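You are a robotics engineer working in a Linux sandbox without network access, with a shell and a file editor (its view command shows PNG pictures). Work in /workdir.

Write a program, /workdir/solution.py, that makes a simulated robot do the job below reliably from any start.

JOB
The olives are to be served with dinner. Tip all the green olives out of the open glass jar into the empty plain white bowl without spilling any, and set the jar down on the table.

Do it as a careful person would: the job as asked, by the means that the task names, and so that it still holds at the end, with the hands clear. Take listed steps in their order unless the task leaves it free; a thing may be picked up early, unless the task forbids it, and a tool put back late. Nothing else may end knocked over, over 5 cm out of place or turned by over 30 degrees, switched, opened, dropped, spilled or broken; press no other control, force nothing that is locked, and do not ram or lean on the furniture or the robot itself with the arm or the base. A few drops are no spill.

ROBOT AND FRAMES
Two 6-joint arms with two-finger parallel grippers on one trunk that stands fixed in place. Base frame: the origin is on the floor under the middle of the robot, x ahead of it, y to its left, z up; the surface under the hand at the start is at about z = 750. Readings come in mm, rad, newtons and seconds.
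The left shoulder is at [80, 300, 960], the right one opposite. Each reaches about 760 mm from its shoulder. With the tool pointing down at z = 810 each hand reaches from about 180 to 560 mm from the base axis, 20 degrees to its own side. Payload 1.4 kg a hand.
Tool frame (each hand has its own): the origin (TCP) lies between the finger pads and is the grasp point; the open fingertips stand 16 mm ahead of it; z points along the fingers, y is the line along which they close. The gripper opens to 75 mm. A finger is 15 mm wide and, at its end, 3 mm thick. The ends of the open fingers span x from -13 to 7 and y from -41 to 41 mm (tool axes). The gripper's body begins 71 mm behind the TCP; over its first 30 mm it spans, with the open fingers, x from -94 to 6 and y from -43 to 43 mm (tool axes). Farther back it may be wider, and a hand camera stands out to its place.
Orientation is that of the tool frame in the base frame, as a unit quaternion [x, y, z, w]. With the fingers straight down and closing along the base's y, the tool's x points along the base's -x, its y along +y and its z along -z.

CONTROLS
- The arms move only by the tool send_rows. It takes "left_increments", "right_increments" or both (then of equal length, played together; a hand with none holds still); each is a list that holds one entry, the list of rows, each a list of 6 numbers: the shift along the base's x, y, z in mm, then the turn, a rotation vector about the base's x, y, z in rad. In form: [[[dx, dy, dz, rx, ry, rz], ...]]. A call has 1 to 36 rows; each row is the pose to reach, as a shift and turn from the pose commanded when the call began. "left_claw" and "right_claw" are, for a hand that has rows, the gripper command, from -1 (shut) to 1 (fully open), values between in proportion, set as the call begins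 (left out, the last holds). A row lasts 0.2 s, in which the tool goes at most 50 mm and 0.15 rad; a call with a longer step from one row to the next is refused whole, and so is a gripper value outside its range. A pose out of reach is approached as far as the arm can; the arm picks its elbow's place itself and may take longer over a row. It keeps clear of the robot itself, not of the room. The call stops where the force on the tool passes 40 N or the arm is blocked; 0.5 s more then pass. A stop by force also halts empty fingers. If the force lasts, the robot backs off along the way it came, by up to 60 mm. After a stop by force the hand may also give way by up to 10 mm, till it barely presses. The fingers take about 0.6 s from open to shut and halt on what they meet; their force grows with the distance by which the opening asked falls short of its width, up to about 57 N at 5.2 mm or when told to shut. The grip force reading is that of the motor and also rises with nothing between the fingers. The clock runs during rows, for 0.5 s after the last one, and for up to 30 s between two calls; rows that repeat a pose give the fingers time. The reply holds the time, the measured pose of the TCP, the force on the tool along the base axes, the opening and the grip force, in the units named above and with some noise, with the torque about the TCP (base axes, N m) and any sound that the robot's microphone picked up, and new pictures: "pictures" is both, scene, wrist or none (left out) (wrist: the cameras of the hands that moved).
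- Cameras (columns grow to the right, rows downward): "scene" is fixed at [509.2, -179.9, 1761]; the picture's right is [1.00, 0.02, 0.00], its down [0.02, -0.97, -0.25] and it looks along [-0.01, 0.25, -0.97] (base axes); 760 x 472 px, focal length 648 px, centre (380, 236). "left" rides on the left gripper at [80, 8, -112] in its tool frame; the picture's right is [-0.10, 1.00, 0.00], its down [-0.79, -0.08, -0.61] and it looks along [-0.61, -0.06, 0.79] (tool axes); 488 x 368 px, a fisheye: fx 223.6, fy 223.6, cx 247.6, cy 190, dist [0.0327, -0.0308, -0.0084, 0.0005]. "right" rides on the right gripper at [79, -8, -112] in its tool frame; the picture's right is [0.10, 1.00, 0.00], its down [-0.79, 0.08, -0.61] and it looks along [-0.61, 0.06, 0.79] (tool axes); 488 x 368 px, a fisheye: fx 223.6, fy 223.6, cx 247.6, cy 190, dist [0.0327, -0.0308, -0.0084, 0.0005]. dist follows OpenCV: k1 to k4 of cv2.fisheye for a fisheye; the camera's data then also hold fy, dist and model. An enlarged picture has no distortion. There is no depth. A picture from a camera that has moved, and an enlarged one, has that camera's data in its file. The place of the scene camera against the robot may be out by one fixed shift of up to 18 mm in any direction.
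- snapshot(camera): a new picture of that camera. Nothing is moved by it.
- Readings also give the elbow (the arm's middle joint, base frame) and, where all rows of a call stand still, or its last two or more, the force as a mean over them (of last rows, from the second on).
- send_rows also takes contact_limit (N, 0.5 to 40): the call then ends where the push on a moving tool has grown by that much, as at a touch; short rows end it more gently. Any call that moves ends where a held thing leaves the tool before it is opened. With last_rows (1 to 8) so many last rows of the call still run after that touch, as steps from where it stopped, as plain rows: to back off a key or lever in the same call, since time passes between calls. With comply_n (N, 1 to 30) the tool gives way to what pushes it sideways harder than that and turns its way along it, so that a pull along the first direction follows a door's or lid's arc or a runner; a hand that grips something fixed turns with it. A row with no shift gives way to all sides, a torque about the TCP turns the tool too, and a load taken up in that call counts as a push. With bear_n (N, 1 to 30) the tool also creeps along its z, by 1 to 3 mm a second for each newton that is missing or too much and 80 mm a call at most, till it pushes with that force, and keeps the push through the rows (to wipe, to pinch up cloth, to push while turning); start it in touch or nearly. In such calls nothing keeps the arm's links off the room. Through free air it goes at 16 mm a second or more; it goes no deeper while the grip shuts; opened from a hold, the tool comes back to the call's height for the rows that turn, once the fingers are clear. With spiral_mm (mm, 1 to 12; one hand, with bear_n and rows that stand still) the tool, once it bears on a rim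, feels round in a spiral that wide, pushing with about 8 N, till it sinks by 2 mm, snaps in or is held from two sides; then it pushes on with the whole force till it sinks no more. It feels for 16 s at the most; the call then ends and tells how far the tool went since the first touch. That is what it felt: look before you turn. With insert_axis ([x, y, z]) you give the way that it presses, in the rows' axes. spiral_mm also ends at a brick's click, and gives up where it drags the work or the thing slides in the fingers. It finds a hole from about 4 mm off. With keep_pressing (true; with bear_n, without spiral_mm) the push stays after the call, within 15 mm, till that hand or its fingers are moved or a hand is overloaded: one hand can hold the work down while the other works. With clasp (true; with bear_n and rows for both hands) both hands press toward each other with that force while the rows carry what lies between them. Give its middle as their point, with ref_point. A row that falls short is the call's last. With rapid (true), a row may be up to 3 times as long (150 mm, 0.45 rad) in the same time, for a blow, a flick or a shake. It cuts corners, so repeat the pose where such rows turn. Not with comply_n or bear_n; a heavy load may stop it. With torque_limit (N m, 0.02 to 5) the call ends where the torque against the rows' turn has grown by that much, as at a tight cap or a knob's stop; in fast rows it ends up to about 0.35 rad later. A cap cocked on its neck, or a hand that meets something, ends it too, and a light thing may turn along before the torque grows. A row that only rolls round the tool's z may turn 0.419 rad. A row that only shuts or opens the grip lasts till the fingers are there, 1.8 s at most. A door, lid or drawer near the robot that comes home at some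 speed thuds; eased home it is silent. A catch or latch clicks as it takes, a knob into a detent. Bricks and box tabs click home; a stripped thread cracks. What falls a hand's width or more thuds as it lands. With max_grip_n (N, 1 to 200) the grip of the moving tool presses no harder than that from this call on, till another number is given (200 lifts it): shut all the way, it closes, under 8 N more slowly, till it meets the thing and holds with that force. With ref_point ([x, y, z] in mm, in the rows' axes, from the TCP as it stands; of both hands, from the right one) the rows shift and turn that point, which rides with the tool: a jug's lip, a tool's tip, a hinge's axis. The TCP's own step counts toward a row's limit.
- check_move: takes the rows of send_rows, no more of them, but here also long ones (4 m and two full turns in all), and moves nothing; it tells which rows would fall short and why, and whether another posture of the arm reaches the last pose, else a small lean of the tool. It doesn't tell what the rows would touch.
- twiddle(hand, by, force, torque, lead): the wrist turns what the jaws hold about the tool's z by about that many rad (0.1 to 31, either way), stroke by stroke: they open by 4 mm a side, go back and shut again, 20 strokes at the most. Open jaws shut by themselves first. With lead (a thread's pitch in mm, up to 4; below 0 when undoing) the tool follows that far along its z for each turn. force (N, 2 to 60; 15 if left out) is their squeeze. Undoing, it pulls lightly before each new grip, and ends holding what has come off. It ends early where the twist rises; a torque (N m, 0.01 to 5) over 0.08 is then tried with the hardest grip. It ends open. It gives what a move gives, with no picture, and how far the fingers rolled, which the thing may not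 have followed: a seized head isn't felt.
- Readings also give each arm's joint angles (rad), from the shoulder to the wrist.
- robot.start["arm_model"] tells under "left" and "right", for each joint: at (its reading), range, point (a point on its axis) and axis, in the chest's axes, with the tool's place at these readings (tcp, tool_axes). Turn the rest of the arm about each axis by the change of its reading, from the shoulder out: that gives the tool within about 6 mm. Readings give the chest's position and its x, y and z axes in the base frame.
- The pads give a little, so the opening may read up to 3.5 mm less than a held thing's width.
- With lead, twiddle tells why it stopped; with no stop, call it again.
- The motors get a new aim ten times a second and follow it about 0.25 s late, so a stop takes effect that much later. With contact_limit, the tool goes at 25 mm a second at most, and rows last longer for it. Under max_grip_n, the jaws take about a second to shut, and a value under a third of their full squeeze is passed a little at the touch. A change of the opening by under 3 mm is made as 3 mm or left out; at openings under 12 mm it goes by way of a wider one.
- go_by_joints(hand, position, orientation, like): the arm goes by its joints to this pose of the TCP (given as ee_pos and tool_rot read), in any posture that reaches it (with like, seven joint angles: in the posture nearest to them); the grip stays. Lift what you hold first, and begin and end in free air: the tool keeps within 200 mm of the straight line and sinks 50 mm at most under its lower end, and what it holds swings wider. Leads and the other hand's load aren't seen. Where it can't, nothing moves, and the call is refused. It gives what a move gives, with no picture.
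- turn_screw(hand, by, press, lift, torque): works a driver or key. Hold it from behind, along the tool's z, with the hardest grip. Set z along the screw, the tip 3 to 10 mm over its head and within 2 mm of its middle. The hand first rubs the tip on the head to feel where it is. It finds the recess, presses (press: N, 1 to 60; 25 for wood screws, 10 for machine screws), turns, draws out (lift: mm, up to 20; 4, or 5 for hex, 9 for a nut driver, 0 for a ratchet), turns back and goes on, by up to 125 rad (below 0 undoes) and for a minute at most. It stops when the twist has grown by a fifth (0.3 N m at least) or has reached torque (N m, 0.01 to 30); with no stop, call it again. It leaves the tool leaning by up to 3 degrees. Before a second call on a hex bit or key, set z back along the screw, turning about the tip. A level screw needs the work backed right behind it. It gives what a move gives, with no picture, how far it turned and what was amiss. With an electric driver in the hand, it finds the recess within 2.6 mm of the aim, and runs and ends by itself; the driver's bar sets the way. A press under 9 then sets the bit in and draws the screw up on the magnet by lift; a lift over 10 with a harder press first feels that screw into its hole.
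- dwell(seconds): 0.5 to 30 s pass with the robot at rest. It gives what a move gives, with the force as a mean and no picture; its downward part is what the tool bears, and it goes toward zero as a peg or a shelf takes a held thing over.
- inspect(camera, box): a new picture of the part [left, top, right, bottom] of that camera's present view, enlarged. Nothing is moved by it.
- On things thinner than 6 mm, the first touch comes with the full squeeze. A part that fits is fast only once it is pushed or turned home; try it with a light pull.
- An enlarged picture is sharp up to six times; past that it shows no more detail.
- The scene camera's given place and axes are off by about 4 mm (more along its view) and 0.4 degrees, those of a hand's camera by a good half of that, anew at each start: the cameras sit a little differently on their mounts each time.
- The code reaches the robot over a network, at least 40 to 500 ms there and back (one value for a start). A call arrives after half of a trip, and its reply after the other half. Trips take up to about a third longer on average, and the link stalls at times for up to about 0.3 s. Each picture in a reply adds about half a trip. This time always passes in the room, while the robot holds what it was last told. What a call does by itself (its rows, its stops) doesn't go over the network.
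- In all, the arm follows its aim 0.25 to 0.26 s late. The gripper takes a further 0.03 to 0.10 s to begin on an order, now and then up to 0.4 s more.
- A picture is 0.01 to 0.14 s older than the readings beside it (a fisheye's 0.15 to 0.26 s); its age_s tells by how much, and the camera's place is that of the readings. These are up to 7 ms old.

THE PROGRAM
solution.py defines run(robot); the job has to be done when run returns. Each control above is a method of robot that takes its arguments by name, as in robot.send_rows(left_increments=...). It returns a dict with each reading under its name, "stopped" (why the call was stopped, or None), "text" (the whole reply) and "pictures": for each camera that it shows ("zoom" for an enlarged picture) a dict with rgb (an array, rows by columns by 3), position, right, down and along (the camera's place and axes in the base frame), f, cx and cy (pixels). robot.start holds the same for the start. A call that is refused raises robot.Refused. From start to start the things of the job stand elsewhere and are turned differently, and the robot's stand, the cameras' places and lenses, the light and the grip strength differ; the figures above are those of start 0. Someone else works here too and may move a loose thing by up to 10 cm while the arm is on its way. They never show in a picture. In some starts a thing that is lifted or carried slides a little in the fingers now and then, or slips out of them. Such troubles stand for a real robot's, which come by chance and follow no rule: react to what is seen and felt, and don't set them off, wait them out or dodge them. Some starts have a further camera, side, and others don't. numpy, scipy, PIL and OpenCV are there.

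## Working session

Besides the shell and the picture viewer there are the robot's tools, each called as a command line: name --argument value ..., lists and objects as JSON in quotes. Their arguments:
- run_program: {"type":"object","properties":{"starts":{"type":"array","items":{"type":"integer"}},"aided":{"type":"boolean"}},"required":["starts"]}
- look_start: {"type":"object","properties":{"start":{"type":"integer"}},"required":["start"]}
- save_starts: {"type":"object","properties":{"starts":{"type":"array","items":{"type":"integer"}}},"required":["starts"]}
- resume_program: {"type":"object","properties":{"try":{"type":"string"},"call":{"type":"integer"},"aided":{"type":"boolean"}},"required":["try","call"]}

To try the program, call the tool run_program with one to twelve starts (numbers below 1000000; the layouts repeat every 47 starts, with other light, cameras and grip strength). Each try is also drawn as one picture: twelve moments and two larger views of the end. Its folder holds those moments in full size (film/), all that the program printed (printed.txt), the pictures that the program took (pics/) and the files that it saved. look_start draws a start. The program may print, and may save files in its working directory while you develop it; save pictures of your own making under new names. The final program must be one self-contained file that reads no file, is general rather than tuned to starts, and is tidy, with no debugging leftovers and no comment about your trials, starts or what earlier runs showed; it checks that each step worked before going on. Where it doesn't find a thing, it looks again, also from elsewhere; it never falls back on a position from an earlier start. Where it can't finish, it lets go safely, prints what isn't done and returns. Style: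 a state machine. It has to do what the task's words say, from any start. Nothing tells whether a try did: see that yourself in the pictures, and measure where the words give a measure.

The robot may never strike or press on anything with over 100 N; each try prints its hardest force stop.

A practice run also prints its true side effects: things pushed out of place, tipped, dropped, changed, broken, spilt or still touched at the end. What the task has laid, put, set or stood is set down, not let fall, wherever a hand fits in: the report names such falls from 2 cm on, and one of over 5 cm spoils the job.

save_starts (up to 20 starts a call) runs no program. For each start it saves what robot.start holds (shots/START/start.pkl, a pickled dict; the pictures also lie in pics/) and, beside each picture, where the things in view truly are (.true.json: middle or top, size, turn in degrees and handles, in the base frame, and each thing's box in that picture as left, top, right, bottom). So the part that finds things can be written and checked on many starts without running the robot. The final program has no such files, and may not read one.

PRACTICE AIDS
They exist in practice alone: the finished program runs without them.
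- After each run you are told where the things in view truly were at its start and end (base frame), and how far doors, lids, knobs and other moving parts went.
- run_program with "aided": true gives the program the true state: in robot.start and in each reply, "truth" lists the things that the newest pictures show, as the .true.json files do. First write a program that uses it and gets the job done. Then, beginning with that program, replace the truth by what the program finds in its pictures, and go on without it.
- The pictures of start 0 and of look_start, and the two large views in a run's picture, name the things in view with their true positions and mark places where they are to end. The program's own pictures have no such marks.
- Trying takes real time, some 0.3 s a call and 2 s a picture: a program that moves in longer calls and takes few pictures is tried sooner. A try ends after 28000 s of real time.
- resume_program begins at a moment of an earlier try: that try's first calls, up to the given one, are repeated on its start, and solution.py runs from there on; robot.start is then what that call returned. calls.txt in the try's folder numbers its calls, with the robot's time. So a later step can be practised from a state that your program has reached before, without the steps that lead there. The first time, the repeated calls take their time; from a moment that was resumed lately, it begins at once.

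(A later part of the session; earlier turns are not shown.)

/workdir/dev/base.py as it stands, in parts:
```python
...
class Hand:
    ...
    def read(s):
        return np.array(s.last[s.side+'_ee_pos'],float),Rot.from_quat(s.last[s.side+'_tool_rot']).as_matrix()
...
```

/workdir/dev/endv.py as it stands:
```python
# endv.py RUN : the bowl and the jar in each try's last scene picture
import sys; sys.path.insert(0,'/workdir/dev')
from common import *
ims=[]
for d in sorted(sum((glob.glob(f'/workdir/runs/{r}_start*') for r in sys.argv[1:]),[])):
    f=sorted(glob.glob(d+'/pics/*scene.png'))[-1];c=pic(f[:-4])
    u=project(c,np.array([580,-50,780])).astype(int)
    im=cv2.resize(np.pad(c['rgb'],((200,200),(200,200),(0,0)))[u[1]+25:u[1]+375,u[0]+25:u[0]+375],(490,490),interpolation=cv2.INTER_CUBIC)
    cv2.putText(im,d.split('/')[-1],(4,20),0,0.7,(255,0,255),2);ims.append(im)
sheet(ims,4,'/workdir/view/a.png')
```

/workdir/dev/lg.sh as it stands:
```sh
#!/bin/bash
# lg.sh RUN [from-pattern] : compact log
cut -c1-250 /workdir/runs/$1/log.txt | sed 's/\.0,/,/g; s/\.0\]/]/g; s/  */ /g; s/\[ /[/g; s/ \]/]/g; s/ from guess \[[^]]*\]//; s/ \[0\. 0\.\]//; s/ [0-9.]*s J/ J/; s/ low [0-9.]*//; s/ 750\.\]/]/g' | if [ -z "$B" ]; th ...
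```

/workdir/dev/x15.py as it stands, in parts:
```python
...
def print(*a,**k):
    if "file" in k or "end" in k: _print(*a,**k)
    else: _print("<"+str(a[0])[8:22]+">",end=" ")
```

```bash
cd /workdir && dev/lg.sh 059_start1021 '== lift' | grep -v find_ | cut -c1-190 | head -8; dev/lg.sh 059_start1021 '== approach' | grep -v find_ | cut -c1-190 | head -10; python3 - <<'E'
import re,glob
import numpy as np
for f in sorted(glob.glob('/workdir/runs/0[45]*/log.txt')):
    if f[14:17]<'047': continue
    st=None;z0=None
    for l in open(f):
        if l.startswith('=='): st=l.split()[1]
        m=re.search(r'fingers -1 \S+ \S+ \[(.*?)\]',l)
        if m: z0=np.array(m[1].split(),float)
        m=re.search(r'move t .*?\[(.*?)\] err \[(.*?)\] wr \[(.*?)\] sag ([\d.]+) W ([\d.]+) gap (\S+) J\[(.*?)\] tilt (\d+) low (\S+)',l)
        if m and st=='fetch' and float(m[6])>50:
            p=np.array(m[1].split(),float)
            if np.linalg.norm(p-z0)>200: print(f[14:28],'dist %.0f'%np.linalg.norm(p-z0),'z0',z0[2],'z',p[2],'err',m[2].split()[2],'nod',m[3].split()[0],'W',m[5],'tilt',m[8],'low',m[9])
E
```

```text
== lift #76 right jar [496. 0.] bowl [486. -180.] lid [550. 252.] 
 #77 fit_mouth q 0.67 [489.6 12.2 889.5] [-1.7 1.1] off [-1.3 -0.7 0.2] lean [-0.2 -0.5 -0.7] J[492, 6, 817] tilt 0
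 #80 move t 153.3 n 13 [482. 14.6 917.] err [-0.3 0.6 7.3] wr [78.9 -79. -100.7] sag 0.107 W 5.4 gap 63.1 J[491, 6, 842] tilt 0
 #83 fit_slide q 0.56 [488.6 11.2 916.3] [-3. 1.9] SLIDE 0.0 J[491, 6, 842] tilt 0
== pour #83 right jar [496. 0.] bowl [486. -180.] lid [550. 260.] Style(swing=-80, nods=(20, 10), penalty=1) 
 AIM true-mine (out, left, up) [0. 3.4 7.8] tilt mine 145 true 146 rim-true [-1.1 3.9 3.7]
 #84 move t 160.8 n 32 [478.4 -174.3 884.6] err [-2. -2.1 2.3] wr [11. -81.1 -20.7] sag 0.076 W 4.3 gap 63.1 J[520, -167, 941] tilt 146
== shake_out #84 right jar [496. 0.] bowl [486. -180.] lid [550. 260.] 
== approach #9 left jar [754. 102.] bowl [486. -180.] lid [550. 252.] [15. 0. 0.]
 #10 move t 16.2 n 26 [682.5 119.1 935.8] err [-1. -3.1 2.3] wr [15.1 0.1 -0.] sag 0.013 W 0.0 gap 75.0 J[742, 97, 816] tilt 0
 #11 fit_jar q 0.23 [750.6 87. 915.2] [-4.9 6.5] off [8.9 -11.9 86.3] lean [1.3 -6.6 -4.8] J[742, 97, 816] tilt 0
== descend #13 left jar [754. 102.] bowl [486. -180.] lid [552. 252.] 
 #14 move t 21.5 n 13 [756.9 82.3 940.7] err [-1. -1.7 3.2] wr [8.4 -0.5 -5.] sag 0.016 W 0.0 gap 75.0 J[742, 97, 816] tilt 0
 #15 fit_jar q 0.29 [735.8 84.8 910.9] [-4.3 2.7] off [41.2 -1. -7.2] lean [-1. 1.7 3.6] J[742, 97, 816] tilt 0
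 #16 move t 25.0 n 8 [741.9 80.6 905.1] err [-1. -1.8 -4.8] wr [10.4 0.5 -1.1] sag 0.022 W 0.0 gap 75.0 J[742, 97, 816] tilt 0
 #17 move t 26.6 n 5 [742.4 83.1 905.7] err [-0.5 0.7 -4.2] wr [10.4 -0.1 -1.3] sag 0.024 W 0.0 gap 75.0 J[742, 97, 816] tilt 0
 #18 move t 28.1 n 5 [742.8 80.4 912.] err [-0.1 -2. 2.1] wr [10. 0. -1.3] sag 0.025 W 0.0 gap 75.0 J[742, 97, 816] tilt 0
 #19 fit_jar q 0.36 [731. 86.9 912.8] [-7.7 2.1] off [9.9 2.7 -4.] lean [-0.4 -3.2 1.6] J[742, 97, 816] tilt 0
047_start1/log dist 220 z0 893.4 z 914.0 err 1.2 nod 24.8 W 6.4 tilt 2 low 766.0
047_start24/lo dist 331 z0 868.3 z 886.6 err 0.3 nod 6.7 W 6.5 tilt 1 low 766.0
048_start28/lo dist 215 z0 873.5 z 894.8 err 0.7 nod 27. W 6.4 tilt 3 low 767.0
048_start32/lo dist 214 z0 879.0 z 899.9 err -0.5 nod 20.8 W 6.6 tilt 1 low 769.0
048_start40/lo dist 266 z0 877.3 z 896.0 err 1.3 nod 25.7 W 6.3 tilt 2 low 766.0
048_start42/lo dist 279 z0 880.0 z 902.2 err 1.6 nod 14.8 W 6.3 tilt 1 low 770.0
049_start106/l dist 243 z0 871.3 z 888.5 err 0.5 nod 32.7 W 6.4 tilt 2 low 764.0
049_start118/l dist 333 z0 868.0 z 887.7 err 1.1 nod 14.7 W 6.4 tilt 1 low 768.0
049_start121/l dist 457 z0 891.1 z 954.0 err -24.1 nod 33.6 W 6.5 tilt 12 low 805.0
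049_start132/l dist 209 z0 886.1 z 904.7 err -0.2 nod 7.1 W 6.5 tilt 0 low 767.0
049_start44/lo dist 255 z0 895.0 z 915.6 err 0.5 nod 1.5 W 6.4 tilt 2 low 766.0
049_start95/lo dist 219 z0 894.7 z 917.3 err 3. nod 23.1 W 6.2 tilt 2 low 769.0
059_start1019/ dist 208 z0 880.1 z 900.7 err 0.1 nod 22. W 6.5 tilt 1 low 771.0
059_start1021/ dist 278 z0 907.6 z 905.4 err -21. nod 10.6 W 6.5 tilt 2 low 749.0
059_start1025/ dist 326 z0 883.8 z 906.0 err 0.3 nod 4.9 W 6.5 tilt 2 low 761.0
```

```bash
cd /workdir && cat src/20_view.py src/40_fit.py; awk 'length>120{print FILENAME": "FNR}' solution.py; python3 - <<'E'
import ast,re
s=open('/workdir/solution.py').read()
names=set()
for n in ast.walk(ast.parse(s)):
    if isinstance(n,(ast.FunctionDef,ast.ClassDef)): names.add(n.name)
    if isinstance(n,ast.Name) and isinstance(n.ctx,ast.Store): names.add(n.id)
    if isinstance(n,ast.Attribute) and isinstance(n.ctx,ast.Store): names.add(n.attr)
    if isinstance(n,ast.arg): names.add(n.arg)
print('unused',[n for n in names if len(re.findall(r'\b'+n+r'\b',s))<2])
E
```

```text
# ---------------------------------------------------------------- pictures

Sighting = namedtuple("Sighting", "quality place axis", defaults=[UP])


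def sample(image, pixels):
    flat = np.clip(pixels.reshape(-1, 2), -1e4, 1e4).astype(np.float32)
    count = len(flat)
    width = min(count, 4096)
    grid = np.pad(flat, ((0, -count % width), (0, 0))).reshape(-1, width, 2)
    values = cv2.remap(image, grid, None, cv2.INTER_LINEAR)
    return values.reshape((-1,) + image.shape[2:])[:count].reshape(pixels.shape[:-1] + image.shape[2:])


def edge_strength(gx, gy, nx, ny, knee=0.04):
    """From 0 to 1: how clearly the colours change along the normal (nx, ny) and not across it."""
    across = np.sqrt(np.mean((gx * nx + gy * ny) ** 2, axis=-1))
    along = np.sqrt(np.mean((gy * nx - gx * ny) ** 2, axis=-1))
    return np.maximum(across - 1.5 * along, 0) / (across + knee)


class View:
    """A picture with its camera."""

    def __init__(self, picture):
        self.rgb = np.asarray(picture["rgb"]).astype(np.float32)
        self.place = np.array(picture["position"], float)
        self.axes = np.array([picture["right"], picture["down"], picture["along"]], float)
        self.focal = np.array([picture["f"], picture.get("fy", picture["f"])], float)
        self.centre = np.array([picture["cx"], picture["cy"]], float) - 0.5
        self.model, self.dist = picture.get("model"), picture.get("dist")
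        self.gradients = {}

    def project(self, points):
        local = (np.asarray(points, float) - self.place) @ self.axes.T
        across, depth, k = local[..., :2], local[..., 2:], self.dist
        off = np.linalg.norm(across, axis=-1, keepdims=True) + 1e-9
        if self.model == "fisheye":
            angle = np.arctan2(off, depth)
            a2 = np.minimum(angle, 1.35) ** 2
            scale = angle * (1 + a2 * (k[0] + a2 * (k[1] + a2 * (k[2] + a2 * k[3])))) / off
        else:
            scale = 1 / np.maximum(depth, 1.0)
            if self.model == "radial":
                r2 = np.minimum((off * scale) ** 2, 1.5)
                scale = scale * (1 + r2 * (k[0] + r2 * k[1]))
        return self.centre + self.focal * across * scale

    def facing(self, point, pixels_per_mm, size):
        """The picture as the camera would have taken it if turned to the point."""
        along = unit(point - self.place)
        right = unit(np.cross(self.axes[1], along))
        axes = np.array([right, np.cross(along, right), along])
        steps = (np.arange(size) + 0.5 - size / 2) / pixels_per_mm
        points = point + lattice(steps, steps) @ axes[1::-1]
        return View({"rgb": sample(self.rgb, self.project(points)).reshape(size, size, 3), "position": self.place,
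                     "right": axes[0], "down": axes[1], "along": along, "cx": size / 2, "cy": size / 2,
                     "f": pixels_per_mm * np.linalg.norm(point - self.place)})

    def shows(self, pixels):
        inside = np.all((pixels >= 2) & (pixels <= np.array(self.rgb.shape[1::-1]) - 3), axis=-1)
        if self.model == "fisheye":
            inside &= np.linalg.norm(pixels - self.centre, axis=-1) < 1.05 * self.focal[0]
        return inside

    def logarithm(self, blur, floor):
        return np.log(cv2.GaussianBlur(self.rgb, (0, 0), blur) + floor)

    def gradient(self, blur):
        if blur not in self.gradients:
            image = self.logarithm(blur, 25)
            self.gradients[blur] = [cv2.Sobel(image, cv2.CV_32F, *order) * blur / 8 for order in ((1, 0), (0, 1))]
        return self.gradients[blur]

    def edges(self, points, tangents, blur, knee=0.04):
        """How clearly an edge runs through each point along its tangent."""
        pixels = self.project(points)
        way = unit(self.project(points + 0.1 * tangents) - pixels)
        gx, gy = (sample(g, pixels) for g in self.gradient(blur))
        return edge_strength(gx, gy, -way[..., 1:], way[..., :1], knee) * self.shows(pixels)

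    def colours(self):
        """Maps of olive green, lid green and plain white, with the tablecloth taken as white."""
        image = self.logarithm(1.0, 8)
        pixels = self.project(lattice(np.arange(420, 780, 8), np.arange(-300, 300, 8), [TABLE]))
        cloth = sample(image, pixels)[self.shows(pixels)]
        if len(cloth) < 100:
            cloth = image.reshape(-1, 3)
        cloth = cloth[cloth[:, 1] >= np.percentile(cloth[:, 1], 85) - 0.7]
        image = image - np.median(cloth - cloth[:, 1:2], axis=0) - np.median(cloth[:, 1])
        light = image[..., 1]
        over_red, over_blue = light - image[..., 0], light - image[..., 2]
        return {"olive": ramp(over_red, -0.02, 0.02) * ramp(over_red, 0.2, 0.12)
                * ramp(over_blue - over_red, -0.02, 0.1) * ramp(light, -0.05, -0.35),
                "green": ramp(over_red, 0.3, 0.5) * ramp(over_blue, 0.3, 0.5),
                "plain": ramp(np.hypot(over_red - 0.02, over_blue), 0.16, 0.07) * ramp(light, -1.2, -0.8)}


# ---------------------------------------------------------------- close looks with a hand's camera

# Arcs on the neck: depth below the mouth, radius, first and last angle in degrees from the camera's side, number of
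# points, and how far outward the lighter side of the edge lies.
NECK_EDGES = ((1.2, 31.5, 0, 351, 40, 1.2), (1.2, 29.1, 0, 351, 40, -1.2),    # rim
              (7.5, 31.0, -70, 70, 12, 1.0),                                  # thread
              (13.0, 32.0, -70, 70, 8, -0.9), (14.5, 33.5, -90, 90, 8, 0.9),  # flange
              (16.5, 29.0, 125, 235, 14, 0.9), (19.0, 28.0, 125, 235, 14, -0.9),  # flange from inside
              (26.0, 29.0, 125, 235, 12, 2.0),                                # top of the olives
              (27.0, 34.0, -70, 70, 14, -2.5), (36.5, 38.5, -95, 95, 18, 2.5))  # shoulder
# From (height, radius) to (height, radius), with the number of points and their weight.
JAR_FLANKS = (((10, 41.6), (94, 41.6), 28, 1.0), ((100, 40.3), (111, 33.6), 6, 1.5),
              ((119, 31.9), (131, 32.2), 5, 1.0), ((60, 45.5), (94, 45.5), 8, -0.7),
              ((118, 37.5), (131, 36.5), 4, -1.0))
# Edges of an open finger, in the tool's axes.
FINGER_EDGES = (((2, 37.4, 16), (-4, 37.4, 16)), ((-7, 37.5, 14), (-16, 37.5, 5)),
                ((6.5, 40.6, 12), (6.5, 43.4, -5)), ((5.7, 38.6, 16), (5.7, 40.2, 16)))


def neck_likeness(view, grey, mouths, axis):
    """From -1 to 1: how clearly the edges of the neck show from aslant above, for each of the mouths."""
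    look = unit(np.reshape(mouths, (-1, 3)).mean(axis=0) - view.place)
    side = unit(np.cross(axis, look))
    points, steps = [], []
    for below, radius, first, last, count, step in NECK_EDGES:
        outward = arc(np.linspace(first, last, count) * DEGREE, np.cross(axis, side), side)
        points.append(radius * outward - below * axis)
        steps.append(step * unit(np.cross(look, np.cross(axis, outward))))
    light, dark = (view.project(mouths[..., None, :] + np.vstack(points) + sign * np.vstack(steps)) for sign in (1, -1))
    return np.mean(np.tanh((sample(grey, light) - sample(grey, dark)) / 0.2) * view.shows(light), axis=-1)


def neck_image(view, mouth):
    millimetre = view.focal[0] / np.linalg.norm(mouth - view.place)
    return view.logarithm(max(0.6 * millimetre, 0.8), 10)[..., 1].copy()


def fit_slide(view, jar):
    """Finds the mouth of a jar that may have slid along its axis."""
    frame = np.array([-jar.axis, unit(np.cross(jar.axis, jar.place - view.place))])
    mouths = jar.place + lattice(np.arange(-4, 12, 0.25), np.arange(-5, 5.1, 0.5)) @ frame
    values = neck_likeness(view, neck_image(view, jar.place), mouths, jar.axis)
    return Sighting(values.max(), mouths[np.argmax(values)], jar.axis)


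def fit_mouth(view, mouth, axes, reach, depth):
    """Finds the jar's mouth near one of the axes, within reach across the line of sight and depth along it."""
    look = unit(mouth - view.place)
    side = unit(np.cross(axes[0], look))
    frame = np.array([3 * look, side, np.cross(look, side)])
    grey = neck_image(view, mouth)
    across = np.arange(-reach, reach + 0.1, 1.0 if reach <= 10 else 1.5)
    mouths = mouth + lattice(np.arange(-depth, depth + 0.1, 4.0) / 3, across, across) @ frame

    def score(places, axis):
        return neck_likeness(view, grey, places, axis) - 0.03 * ((places - mouth) @ look / depth) ** 2
    found = []
    for k in np.argsort([-score(mouths, axis) for axis in axes], axis=None)[:8]:
        start, axis = mouths[k % len(mouths)], axes[k // len(mouths)]

        def pose(x):
            return start + x[:3] @ frame, unit(axis + 0.03 * (x[3] * side + x[4] * np.cross(side, axis)))
        x, quality = climb(lambda x: score(*pose(x)) - 0.002 * x[3:] @ x[3:], 5, 0.6)
        found.append(Sighting(quality, *pose(x)))
    return better(*found)


def outline_of(curves):
    """Points, tangents and weights from pairs of a curve and its weight."""
    return (np.vstack([points for points, _ in curves]),
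            np.vstack([unit(np.gradient(points, axis=0)) for points, _ in curves]),
            np.concatenate([np.full(len(points), weight) for points, weight in curves]))


def jar_outline(mouth, axis, eye):
    """The jar's outline from the side. Edges just outside it count against it."""
    foot = mouth - JAR_HEIGHT * axis
    level = (eye - foot) @ axis
    toward = eye - foot - level * axis
    distance = np.linalg.norm(toward)
    toward = toward / distance
    side = np.cross(axis, toward)

    def curve(height, radius, angle):
        return foot + np.outer(height, axis) + np.reshape(radius, (-1, 1)) * arc(angle, toward, side)

    curves = []
    for (h0, r0), (h1, r1), count, weight in JAR_FLANKS:
        height, radius = np.linspace(h0, h1, count), np.linspace(r0, r1, count)
        angle = np.arccos(np.clip((radius + (r0 - r1) / (h1 - h0) * (height - level)) / distance, -0.95, 0.95))
        curves += [(curve(height, radius, sign * angle), weight) for sign in (1, -1)]
    near = np.linspace(-1.2, 1.2, 20)
    top = near if level < JAR_HEIGHT else near + np.pi
    return outline_of(curves + [(curve(132.5, 31.3, top), 1.0), (curve(137.0, 32.5, top), -1.0),
                                (curve(115.5, 34.0, near), 0.7), (curve(2.0, 40.5, near), 0.4)])


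def bowl_outline(rim, axis, eye):
    """The bowl from aslant: its rim, the far side of the ring on its bottom and its flank, which is part of a ball."""
    side = unit(np.cross(axis, eye - rim))
    away = np.cross(axis, side)
    middle, radius = rim + 3.2 * axis, 73.7
    look, sine = unit(middle - eye), radius / np.linalg.norm(middle - eye)
    flank = np.sqrt(1 - sine ** 2) * arc(np.linspace(-1, 1, 20), np.cross(look, side), side) - sine * look
    return outline_of([(rim - 1.4 * axis + 73.2 * spokes(64, axis), 1.0), (middle + radius * flank, 1.0),
                       (rim - 57.1 * axis + 32.6 * arc(np.linspace(-1.5, 1.5, 24), away, side), 1.0)])


def sweep(view, outlines, reach):
    """For each outline its best score and the shift in the picture, of up to reach pixels, that gives it."""
    gx, gy = (g[::2, ::2] for g in view.gradient(2.0))
    n = int(reach / 2)
    maps = [np.pad(edge_strength(gx, gy, -np.sin(a), np.cos(a)).astype(np.float32), 2 * n + 1)
            for a in np.arange(16) * np.pi / 16]
    found = []
    for points, tangents, weights in outlines:
        pixels = view.project(points)
        way = view.project(points + 0.1 * tangents) - pixels
        slants = np.round(np.arctan2(way[:, 1], way[:, 0]) * 16 / np.pi).astype(int) % 16
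        total = np.zeros((2 * n + 1, 2 * n + 1), np.float32)
        for (u, v), slant, weight in zip(np.round(pixels / 2).astype(int), slants, weights):
            if -n <= u < gx.shape[1] + n and -n <= v < gx.shape[0] + n:
                total += weight * maps[slant][v + n + 1:v + 3 * n + 2, u + n + 1:u + 3 * n + 2]
        v, u = np.unravel_index(np.argmax(total), total.shape)
        found.append((total[v, u], 2.0 * np.array([u - n, v - n])))
    return found


def fit_outline(view, outline, top, reach, offsets):
    """Finds the top of an upright thing within reach across the line of sight.

    Each offset to try holds a distance along that line, a roll round it and a nod towards the camera.
    """
    eye = view.place
    look = unit(top - eye)
    side = unit(np.cross(UP, look))
    frame = np.array([2.5 * look, side, np.cross(look, side)])
    guesses = [(top + farther * look, turn(roll * look + nod * side) @ UP) for farther, roll, nod in offsets]
    swept = sweep(view, [outline(*guess, eye) for guess in guesses], reach * view.focal[0] / np.linalg.norm(top - eye))
    found = []
    for k in np.argsort([-score for score, _ in swept])[:4]:
        place, axis = guesses[k]
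        middle = place - 45 * axis
        ray = np.append((view.project(middle) + swept[k][1] - view.centre) / view.focal, 1) @ view.axes
        R = turn_between(middle - eye, ray)
        place, axis = eye + R @ (place - eye), R @ axis
        for blur in (2.5, 1.3):
            def pose(x):
                return place + x[:3] @ frame, unit(axis + 0.012 * x[3] * side + 0.03 * x[4] * np.cross(side, axis))

            def score(x):
                points, tangents, weights = outline(*pose(x), eye)
                return view.edges(points, tangents, blur) @ weights / weights[weights > 0].sum()
            x, quality = climb(score, 5, blur / 2)
            place, axis = pose(x)
        found.append(Sighting(quality, place, axis))
    return better(*found)


def fit_jar(view, mouth, reach):
    offsets = lattice(np.arange(-reach, reach + 0.1, 3.5), np.linspace(-0.07, 0.07, 5), [-0.1, -0.04, 0.02])
    return fit_outline(view, jar_outline, mouth, reach, offsets)


def fit_bowl(view, rim):
    offsets = lattice(np.arange(-36, 37, 8), np.linspace(-0.12, 0.12, 5), np.linspace(-0.2, 0.2, 9))
    return fit_outline(view.facing(rim, 1.5, 440), bowl_outline, rim, 70, offsets)


def fit_fingers(view, position, axes):
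    """By how much, in the tool's axes, the open fingers seem shifted: the error of the camera's mount."""
    curves = [np.linspace(a, b, 6) * [1, sign, 1] for a, b in FINGER_EDGES for sign in (1, -1)]
    points = np.vstack(curves) @ axes.T + position
    tangents = np.vstack([unit(np.gradient(curve, axis=0)) for curve in curves]) @ axes.T
    look = unit(points.mean(axis=0) - view.place)
    frame = np.array([2.5 * look, axes[:, 1], np.cross(look, axes[:, 1])])
    shifts = lattice(np.arange(-2, 2.1), np.arange(-6, 6.1, 0.5), np.arange(-6, 6.1, 0.5)) @ frame
    shift = shifts[np.argmax(view.edges(points + shifts[:, None], tangents, 1.5).mean(axis=1))]
    x, quality = climb(lambda x: view.edges(points + shift + x @ frame, tangents, 1.5).mean(), 3, 0.4)
    return Sighting(quality, (shift + x @ frame) @ axes)


unused ['ROLL']
```

run_program --starts '[1027,1028,1029,1030,1031,1032,1033,1034,1035,1036,1037,1038]'

```text
start 1027: the program ran to its end; ended at 163 s after 79 calls; force stops 0; side effects: none; picture: runs/062_start1027/film.png
truly, at the start (base frame, mm): jar of green olives middle [707.0, 114.0, 816.0], turned 60.0 degrees; cereal bowl middle [608.0, -100.0, 784.0], turned 15.0 degrees; lid middle [600.0, 250.0, 757.0], turned -90.0 degrees; dinner fork middle [755.0, -383.0, 772.0], turned 19.0 degrees; piece of stuffing middle [813.0, -320.0, 769.0], turned -51.0 degrees
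truly, at the end (base frame, mm): jar of green olives middle [491.0, 38.0, 816.0], turned 44.0 degrees; cereal bowl middle [608.0, -100.0, 784.0], turned 16.0 degrees; lid middle [600.0, 250.0, 757.0], turned -90.0 degrees
truly, parts that move: tongs arm turns from 0 (shut) to 44 (open) degrees: -0 at the start, -0 to -0 on the way, -0 at the end; burger sauce bottle flip lid turns from 0 (shut) to 150 (open) degrees: -0 at the start, -0 to -0 on the way, -0 at the end
Done: the olives are in the bowl and the jar stands on the table.

start 1028: the program ran to its end; ended at 198 s after 76 calls; force stops 0; side effects: none; picture: runs/062_start1028/film.png
truly, at the start (base frame, mm): jar of green olives middle [741.0, 183.0, 816.0], turned -77.0 degrees; cereal bowl middle [641.0, -187.0, 784.0], turned 31.0 degrees; lid middle [600.0, 250.0, 757.0], turned -90.0 degrees; dinner fork middle [755.0, -383.0, 772.0], turned 19.0 degrees; piece of stuffing middle [813.0, -320.0, 769.0], turned -51.0 degrees
truly, at the end (base frame, mm): jar of green olives middle [495.0, -77.0, 816.0], turned -112.0 degrees; cereal bowl middle [641.0, -187.0, 784.0], turned 31.0 degrees; lid middle [600.0, 250.0, 757.0], turned -90.0 degrees
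truly, parts that move: burger sauce bottle flip lid turns from 0 (shut) to 150 (open) degrees: -0 at the start, -0 to -0 on the way, -0 at the end; tongs arm turns from 0 (shut) to 44 (open) degrees: -0 at the start, -0 to -0 on the way, -0 at the end
Done: the olives are in the bowl and the jar stands on the table.

start 1029: the program ran to its end; ended at 295 s after 141 calls; force stops 0; side effects: none; picture: runs/062_start1029/film.png
truly, at the start (base frame, mm): jar of green olives middle [740.0, 84.0, 816.0], turned 61.0 degrees; cereal bowl middle [491.0, -132.0, 784.0], turned -30.0 degrees; lid middle [550.0, 200.0, 757.0], turned -90.0 degrees; dinner fork middle [705.0, -433.0, 772.0], turned 19.0 degrees; piece of stuffing middle [763.0, -370.0, 769.0], turned -51.0 degrees; piece of stuffing middle [784.0, -377.0, 768.0], turned -90.0 degrees
truly, at the end (base frame, mm): jar of green olives middle [479.0, 38.0, 816.0], turned 45.0 degrees; cereal bowl middle [491.0, -132.0, 784.0], turned -30.0 degrees; dinner fork middle [705.0, -433.0, 772.0], turned 19.0 degrees; lid middle [550.0, 200.0, 757.0], turned -90.0 degrees
truly, parts that move: tongs arm turns from 0 (shut) to 44 (open) degrees: -0 at the start, -0 to -0 on the way, -0 at the end; burger sauce bottle flip lid turns from 0 (shut) to 150 (open) degrees: -0 at the start, -0 to -0 on the way, -0 at the end
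Trouble in 'fetch': stopped in row 12 (left hand): the held thing left the tool; the commanded pose is now the measured one
Trouble in 'grasp': the fingers do not get round the neck
Done: the olives are in the bowl and the jar stands on the table.

start 1030: the program ran to its end; ended at 97 s after 48 calls; force stops 0; side effects: none; picture: runs/062_start1030/film.png
truly, at the start (base frame, mm): jar of green olives middle [538.0, -50.0, 816.0], turned 62.0 degrees; cereal bowl middle [561.0, -237.0, 784.0], turned 165.0 degrees; lid middle [550.0, 200.0, 757.0], turned -90.0 degrees; dinner fork middle [705.0, -433.0, 772.0], turned 19.0 degrees; piece of stuffing middle [763.0, -370.0, 769.0], turned -51.0 degrees; piece of stuffing middle [784.0, -377.0, 768.0], turned -90.0 degrees
truly, at the end (base frame, mm): jar of green olives middle [538.0, -50.0, 816.0], turned 62.0 degrees; cereal bowl middle [561.0, -237.0, 784.0], turned 165.0 degrees; lid middle [550.0, 200.0, 757.0], turned -90.0 degrees; dinner fork middle [705.0, -433.0, 772.0], turned 19.0 degrees
Done: the olives are in the bowl and the jar stands on the table.

start 1031: the program ran to its end; ended at 208 s after 81 calls; force stops 0; side effects: none; picture: runs/062_start1031/film.png
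truly, at the start (base frame, mm): jar of green olives middle [713.0, 55.0, 816.0], turned 2.0 degrees; cereal bowl middle [545.0, -151.0, 784.0], turned -114.0 degrees; lid middle [600.0, 200.0, 757.0], turned -90.0 degrees; dinner fork middle [755.0, -433.0, 772.0], turned 19.0 degrees; piece of stuffing middle [813.0, -370.0, 769.0], turned -51.0 degrees
truly, at the end (base frame, mm): jar of green olives middle [479.0, 24.0, 816.0], turned -10.0 degrees; cereal bowl middle [545.0, -151.0, 784.0], turned -114.0 degrees
truly, parts that move: tongs arm turns from 0 (shut) to 44 (open) degrees: -0 at the start, -0 to -0 on the way, -0 at the end; burger sauce bottle flip lid turns from 0 (shut) to 150 (open) degrees: -0 at the start, -0 to -0 on the way, -0 at the end
Trouble in 'bring_back': stopped in row 16 (right hand): the held thing left the tool; the commanded pose is now the measured one
Done: the olives are in the bowl and the jar stands on the table.

start 1032: the program ran to its end; ended at 576 s after 243 calls; force stops 0; side effects: none; picture: runs/062_start1032/film.png
truly, at the start (base frame, mm): jar of green olives middle [564.0, 126.0, 816.0], turned -6.0 degrees; cereal bowl middle [769.0, -18.0, 784.0], turned -108.0 degrees; lid middle [600.0, 300.0, 757.0], turned -90.0 degrees; dinner fork middle [755.0, -333.0, 772.0], turned 19.0 degrees; piece of stuffing middle [813.0, -270.0, 769.0], turned -51.0 degrees
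truly, at the end (base frame, mm): jar of green olives middle [507.0, -62.0, 816.0], turned -54.0 degrees; cereal bowl middle [769.0, -18.0, 784.0], turned -108.0 degrees; lid middle [600.0, 300.0, 757.0], turned -90.0 degrees
truly, parts that move: tongs arm turns from 0 (shut) to 44 (open) degrees: -0 at the start, -0 to -0 on the way, -0 at the end
Trouble in 'fetch': stopped in row 13 (left hand): the held thing left the tool; the commanded pose is now the measured one
Trouble in 'fetch': stopped in row 12 (left hand): the held thing left the tool; the commanded pose is now the measured one
Trouble in 'fetch': stopped in row 14 (left hand): the held thing left the tool; the commanded pose is now the measured one
The jar has slid in the fingers; taking it anew.
Trouble in 'lift': stopped in row 12 (right hand): the held thing left the tool; the commanded pose is now the measured one
Done: the olives are in the bowl and the jar stands on the table.

start 1033: the program ran to its end; ended at 191 s after 92 calls; force stops 0; side effects: none; picture: runs/062_start1033/film.png
truly, at the start (base frame, mm): jar of green olives middle [574.0, 82.0, 816.0], turned -128.0 degrees; cereal bowl middle [606.0, -169.0, 784.0], turned -88.0 degrees; lid middle [550.0, 250.0, 757.0], turned -90.0 degrees; dinner fork middle [705.0, -383.0, 772.0], turned 19.0 degrees; piece of stuffing middle [763.0, -320.0, 769.0], turned -51.0 degrees; piece of stuffing middle [784.0, -327.0, 768.0], turned -90.0 degrees
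truly, at the end (base frame, mm): jar of green olives middle [483.0, -34.0, 816.0], turned -138.0 degrees; cereal bowl middle [606.0, -169.0, 784.0], turned -88.0 degrees; lid middle [550.0, 250.0, 757.0], turned -90.0 degrees
truly, parts that move: tongs arm turns from 0 (shut) to 44 (open) degrees: -0 at the start, -0 to -0 on the way, -0 at the end
Done: the olives are in the bowl and the jar stands on the table.

start 1034: the program ran to its end; ended at 171 s after 76 calls; force stops 0; side effects: none; picture: runs/062_start1034/film.png
truly, at the start (base frame, mm): jar of green olives middle [684.0, 201.0, 816.0], turned -161.0 degrees; cereal bowl middle [602.0, -66.0, 784.0], turned -52.0 degrees; lid middle [550.0, 250.0, 757.0], turned -90.0 degrees; dinner fork middle [705.0, -383.0, 772.0], turned 19.0 degrees; piece of stuffing middle [763.0, -320.0, 769.0], turned -51.0 degrees; piece of stuffing middle [784.0, -327.0, 768.0], turned -90.0 degrees
truly, at the end (base frame, mm): jar of green olives middle [467.0, 43.0, 816.0], turned 169.0 degrees; cereal bowl middle [602.0, -66.0, 784.0], turned -52.0 degrees; lid middle [550.0, 250.0, 757.0], turned -90.0 degrees
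truly, parts that move: burger sauce bottle flip lid turns from 0 (shut) to 150 (open) degrees: -0 at the start, -0 to -0 on the way, -0 at the end; tongs arm turns from 0 (shut) to 44 (open) degrees: -0 at the start, -0 to -0 on the way, -0 at the end
Done: the olives are in the bowl and the jar stands on the table.

start 1035: the program ran to its end; ended at 292 s after 125 calls; force stops 0; side effects: none; picture: runs/062_start1035/film.png
truly, at the start (base frame, mm): jar of green olives middle [676.0, 103.0, 816.0], turned -160.0 degrees; cereal bowl middle [673.0, -111.0, 784.0], turned 55.0 degrees; lid middle [500.0, 200.0, 757.0], turned -90.0 degrees; dinner fork middle [655.0, -433.0, 772.0], turned 19.0 degrees; piece of stuffing middle [713.0, -370.0, 769.0], turned -51.0 degrees; piece of stuffing middle [734.0, -377.0, 768.0], turned -90.0 degrees; place mat middle [781.0, -376.0, 752.0], turned -90.0 degrees; dinner plate middle [790.0, -384.0, 765.0], turned -90.0 degrees; stuffed squash middle [803.0, -339.0, 783.0]
truly, at the end (base frame, mm): jar of green olives middle [516.0, 3.0, 816.0], turned -171.0 degrees; cereal bowl middle [673.0, -111.0, 784.0], turned 55.0 degrees; lid middle [500.0, 200.0, 757.0], turned -90.0 degrees; dinner fork middle [655.0, -433.0, 772.0], turned 19.0 degrees
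truly, parts that move: tongs arm turns from 0 (shut) to 44 (open) degrees: -0 at the start, -0 to -0 on the way, -0 at the end; burger sauce bottle flip lid turns from 0 (shut) to 150 (open) degrees: -0 at the start, -0 to -0 on the way, -0 at the end
Trouble in 'grasp': the fingers do not get round the neck
Done: the olives are in the bowl and the jar stands on the table.

start 1036: the program ran to its end; ended at 107 s after 48 calls; force stops 0; side effects: none; picture: runs/062_start1036/film.png
truly, at the start (base frame, mm): jar of green olives middle [485.0, 98.0, 816.0], turned 50.0 degrees; cereal bowl middle [448.0, -74.0, 784.0], turned -156.0 degrees; lid middle [500.0, 300.0, 757.0], turned -90.0 degrees; dinner fork middle [655.0, -333.0, 772.0], turned 19.0 degrees; piece of stuffing middle [713.0, -270.0, 769.0], turned -51.0 degrees; piece of stuffing middle [734.0, -277.0, 768.0], turned -90.0 degrees; place mat middle [781.0, -276.0, 752.0], turned -90.0 degrees; dinner plate middle [790.0, -284.0, 765.0], turned -90.0 degrees; stuffed squash middle [803.0, -239.0, 783.0]
truly, at the end (base frame, mm): jar of green olives middle [486.0, 90.0, 816.0], turned 44.0 degrees; cereal bowl middle [448.0, -74.0, 784.0], turned -156.0 degrees; lid middle [500.0, 300.0, 757.0], turned -90.0 degrees; dinner fork middle [655.0, -333.0, 772.0], turned 19.0 degrees
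Done: the olives are in the bowl and the jar stands on the table.

start 1037: the program ran to its end; ended at 232 s after 94 calls; force stops 0; side effects: none; picture: runs/062_start1037/film.png
truly, at the start (base frame, mm): jar of green olives middle [534.0, 143.0, 816.0], turned -122.0 degrees; cereal bowl middle [499.0, -116.0, 784.0], turned -101.0 degrees; lid middle [550.0, 250.0, 757.0], turned -90.0 degrees; dinner fork middle [705.0, -383.0, 772.0], turned 19.0 degrees; piece of stuffing middle [763.0, -320.0, 769.0], turned -51.0 degrees; piece of stuffing middle [784.0, -327.0, 768.0], turned -90.0 degrees
truly, at the end (base frame, mm): jar of green olives middle [454.0, 53.0, 816.0], turned -131.0 degrees; cereal bowl middle [499.0, -116.0, 784.0], turned -101.0 degrees; lid middle [550.0, 250.0, 757.0], turned -90.0 degrees
Done: the olives are in the bowl and the jar stands on the table.

start 1038: the program ran to its end; ended at 173 s after 74 calls; force stops 0; side effects: none; picture: runs/062_start1038/film.png
truly, at the start (base frame, mm): jar of green olives middle [656.0, 54.0, 816.0], turned -101.0 degrees; cereal bowl middle [591.0, -183.0, 784.0], turned -57.0 degrees; lid middle [600.0, 250.0, 757.0], turned -90.0 degrees; dinner fork middle [755.0, -383.0, 772.0], turned 19.0 degrees; piece of stuffing middle [813.0, -320.0, 769.0], turned -51.0 degrees
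truly, at the end (base frame, mm): jar of green olives middle [521.0, -27.0, 816.0], turned -113.0 degrees; cereal bowl middle [591.0, -183.0, 784.0], turned -57.0 degrees; lid middle [600.0, 250.0, 757.0], turned -90.0 degrees
truly, parts that move: tongs arm turns from 0 (shut) to 44 (open) degrees: -0 at the start, -0 to -0 on the way, -0 at the end
Done: the olives are in the bowl and the jar stands on the table.
```

```bash
cd /workdir && cp solution.py dev/good_062.py && rm -rf dev/src_v7 && cp -r src dev/src_v7 && python3 dev/endv.py 062; for s in 1029 1035; do awk '{print $1,$2,$4}' runs/062_start$s/calls.txt | awk '{c=substr($3,1,2); if(c=="se")c="M"; if(c=="in")c="i"; if(c=="sn")c="s"; if(c=="go")c="G"; printf "%s%s", (NR%50==1? "\n" NR " ":""), c} END{print ""}'; done
```

```text
1 iMGiMGsssMissMiMMMiMiMiMMiMiMssMMMMGGsssMissMiMMMi
51 MiMiMssMMMMMMsssMMiMMissMiMiMiMiMiMiMiMiMiMMMGMGss
101 sMMiMMissMiMMiMiMissMssiMMMMissMiMMMMiMMs

1 iMGiMGssssMissMiMiMiMssMMMMMMMsssMMiMMissMiMiMiMMM
51 iiMiMiMiMiMiMiMMMGMGsssMMiMMissMiMiMiMMMMMMMMiiMiM
101 iMissMssiMMMissMiMMMMiMMs
```

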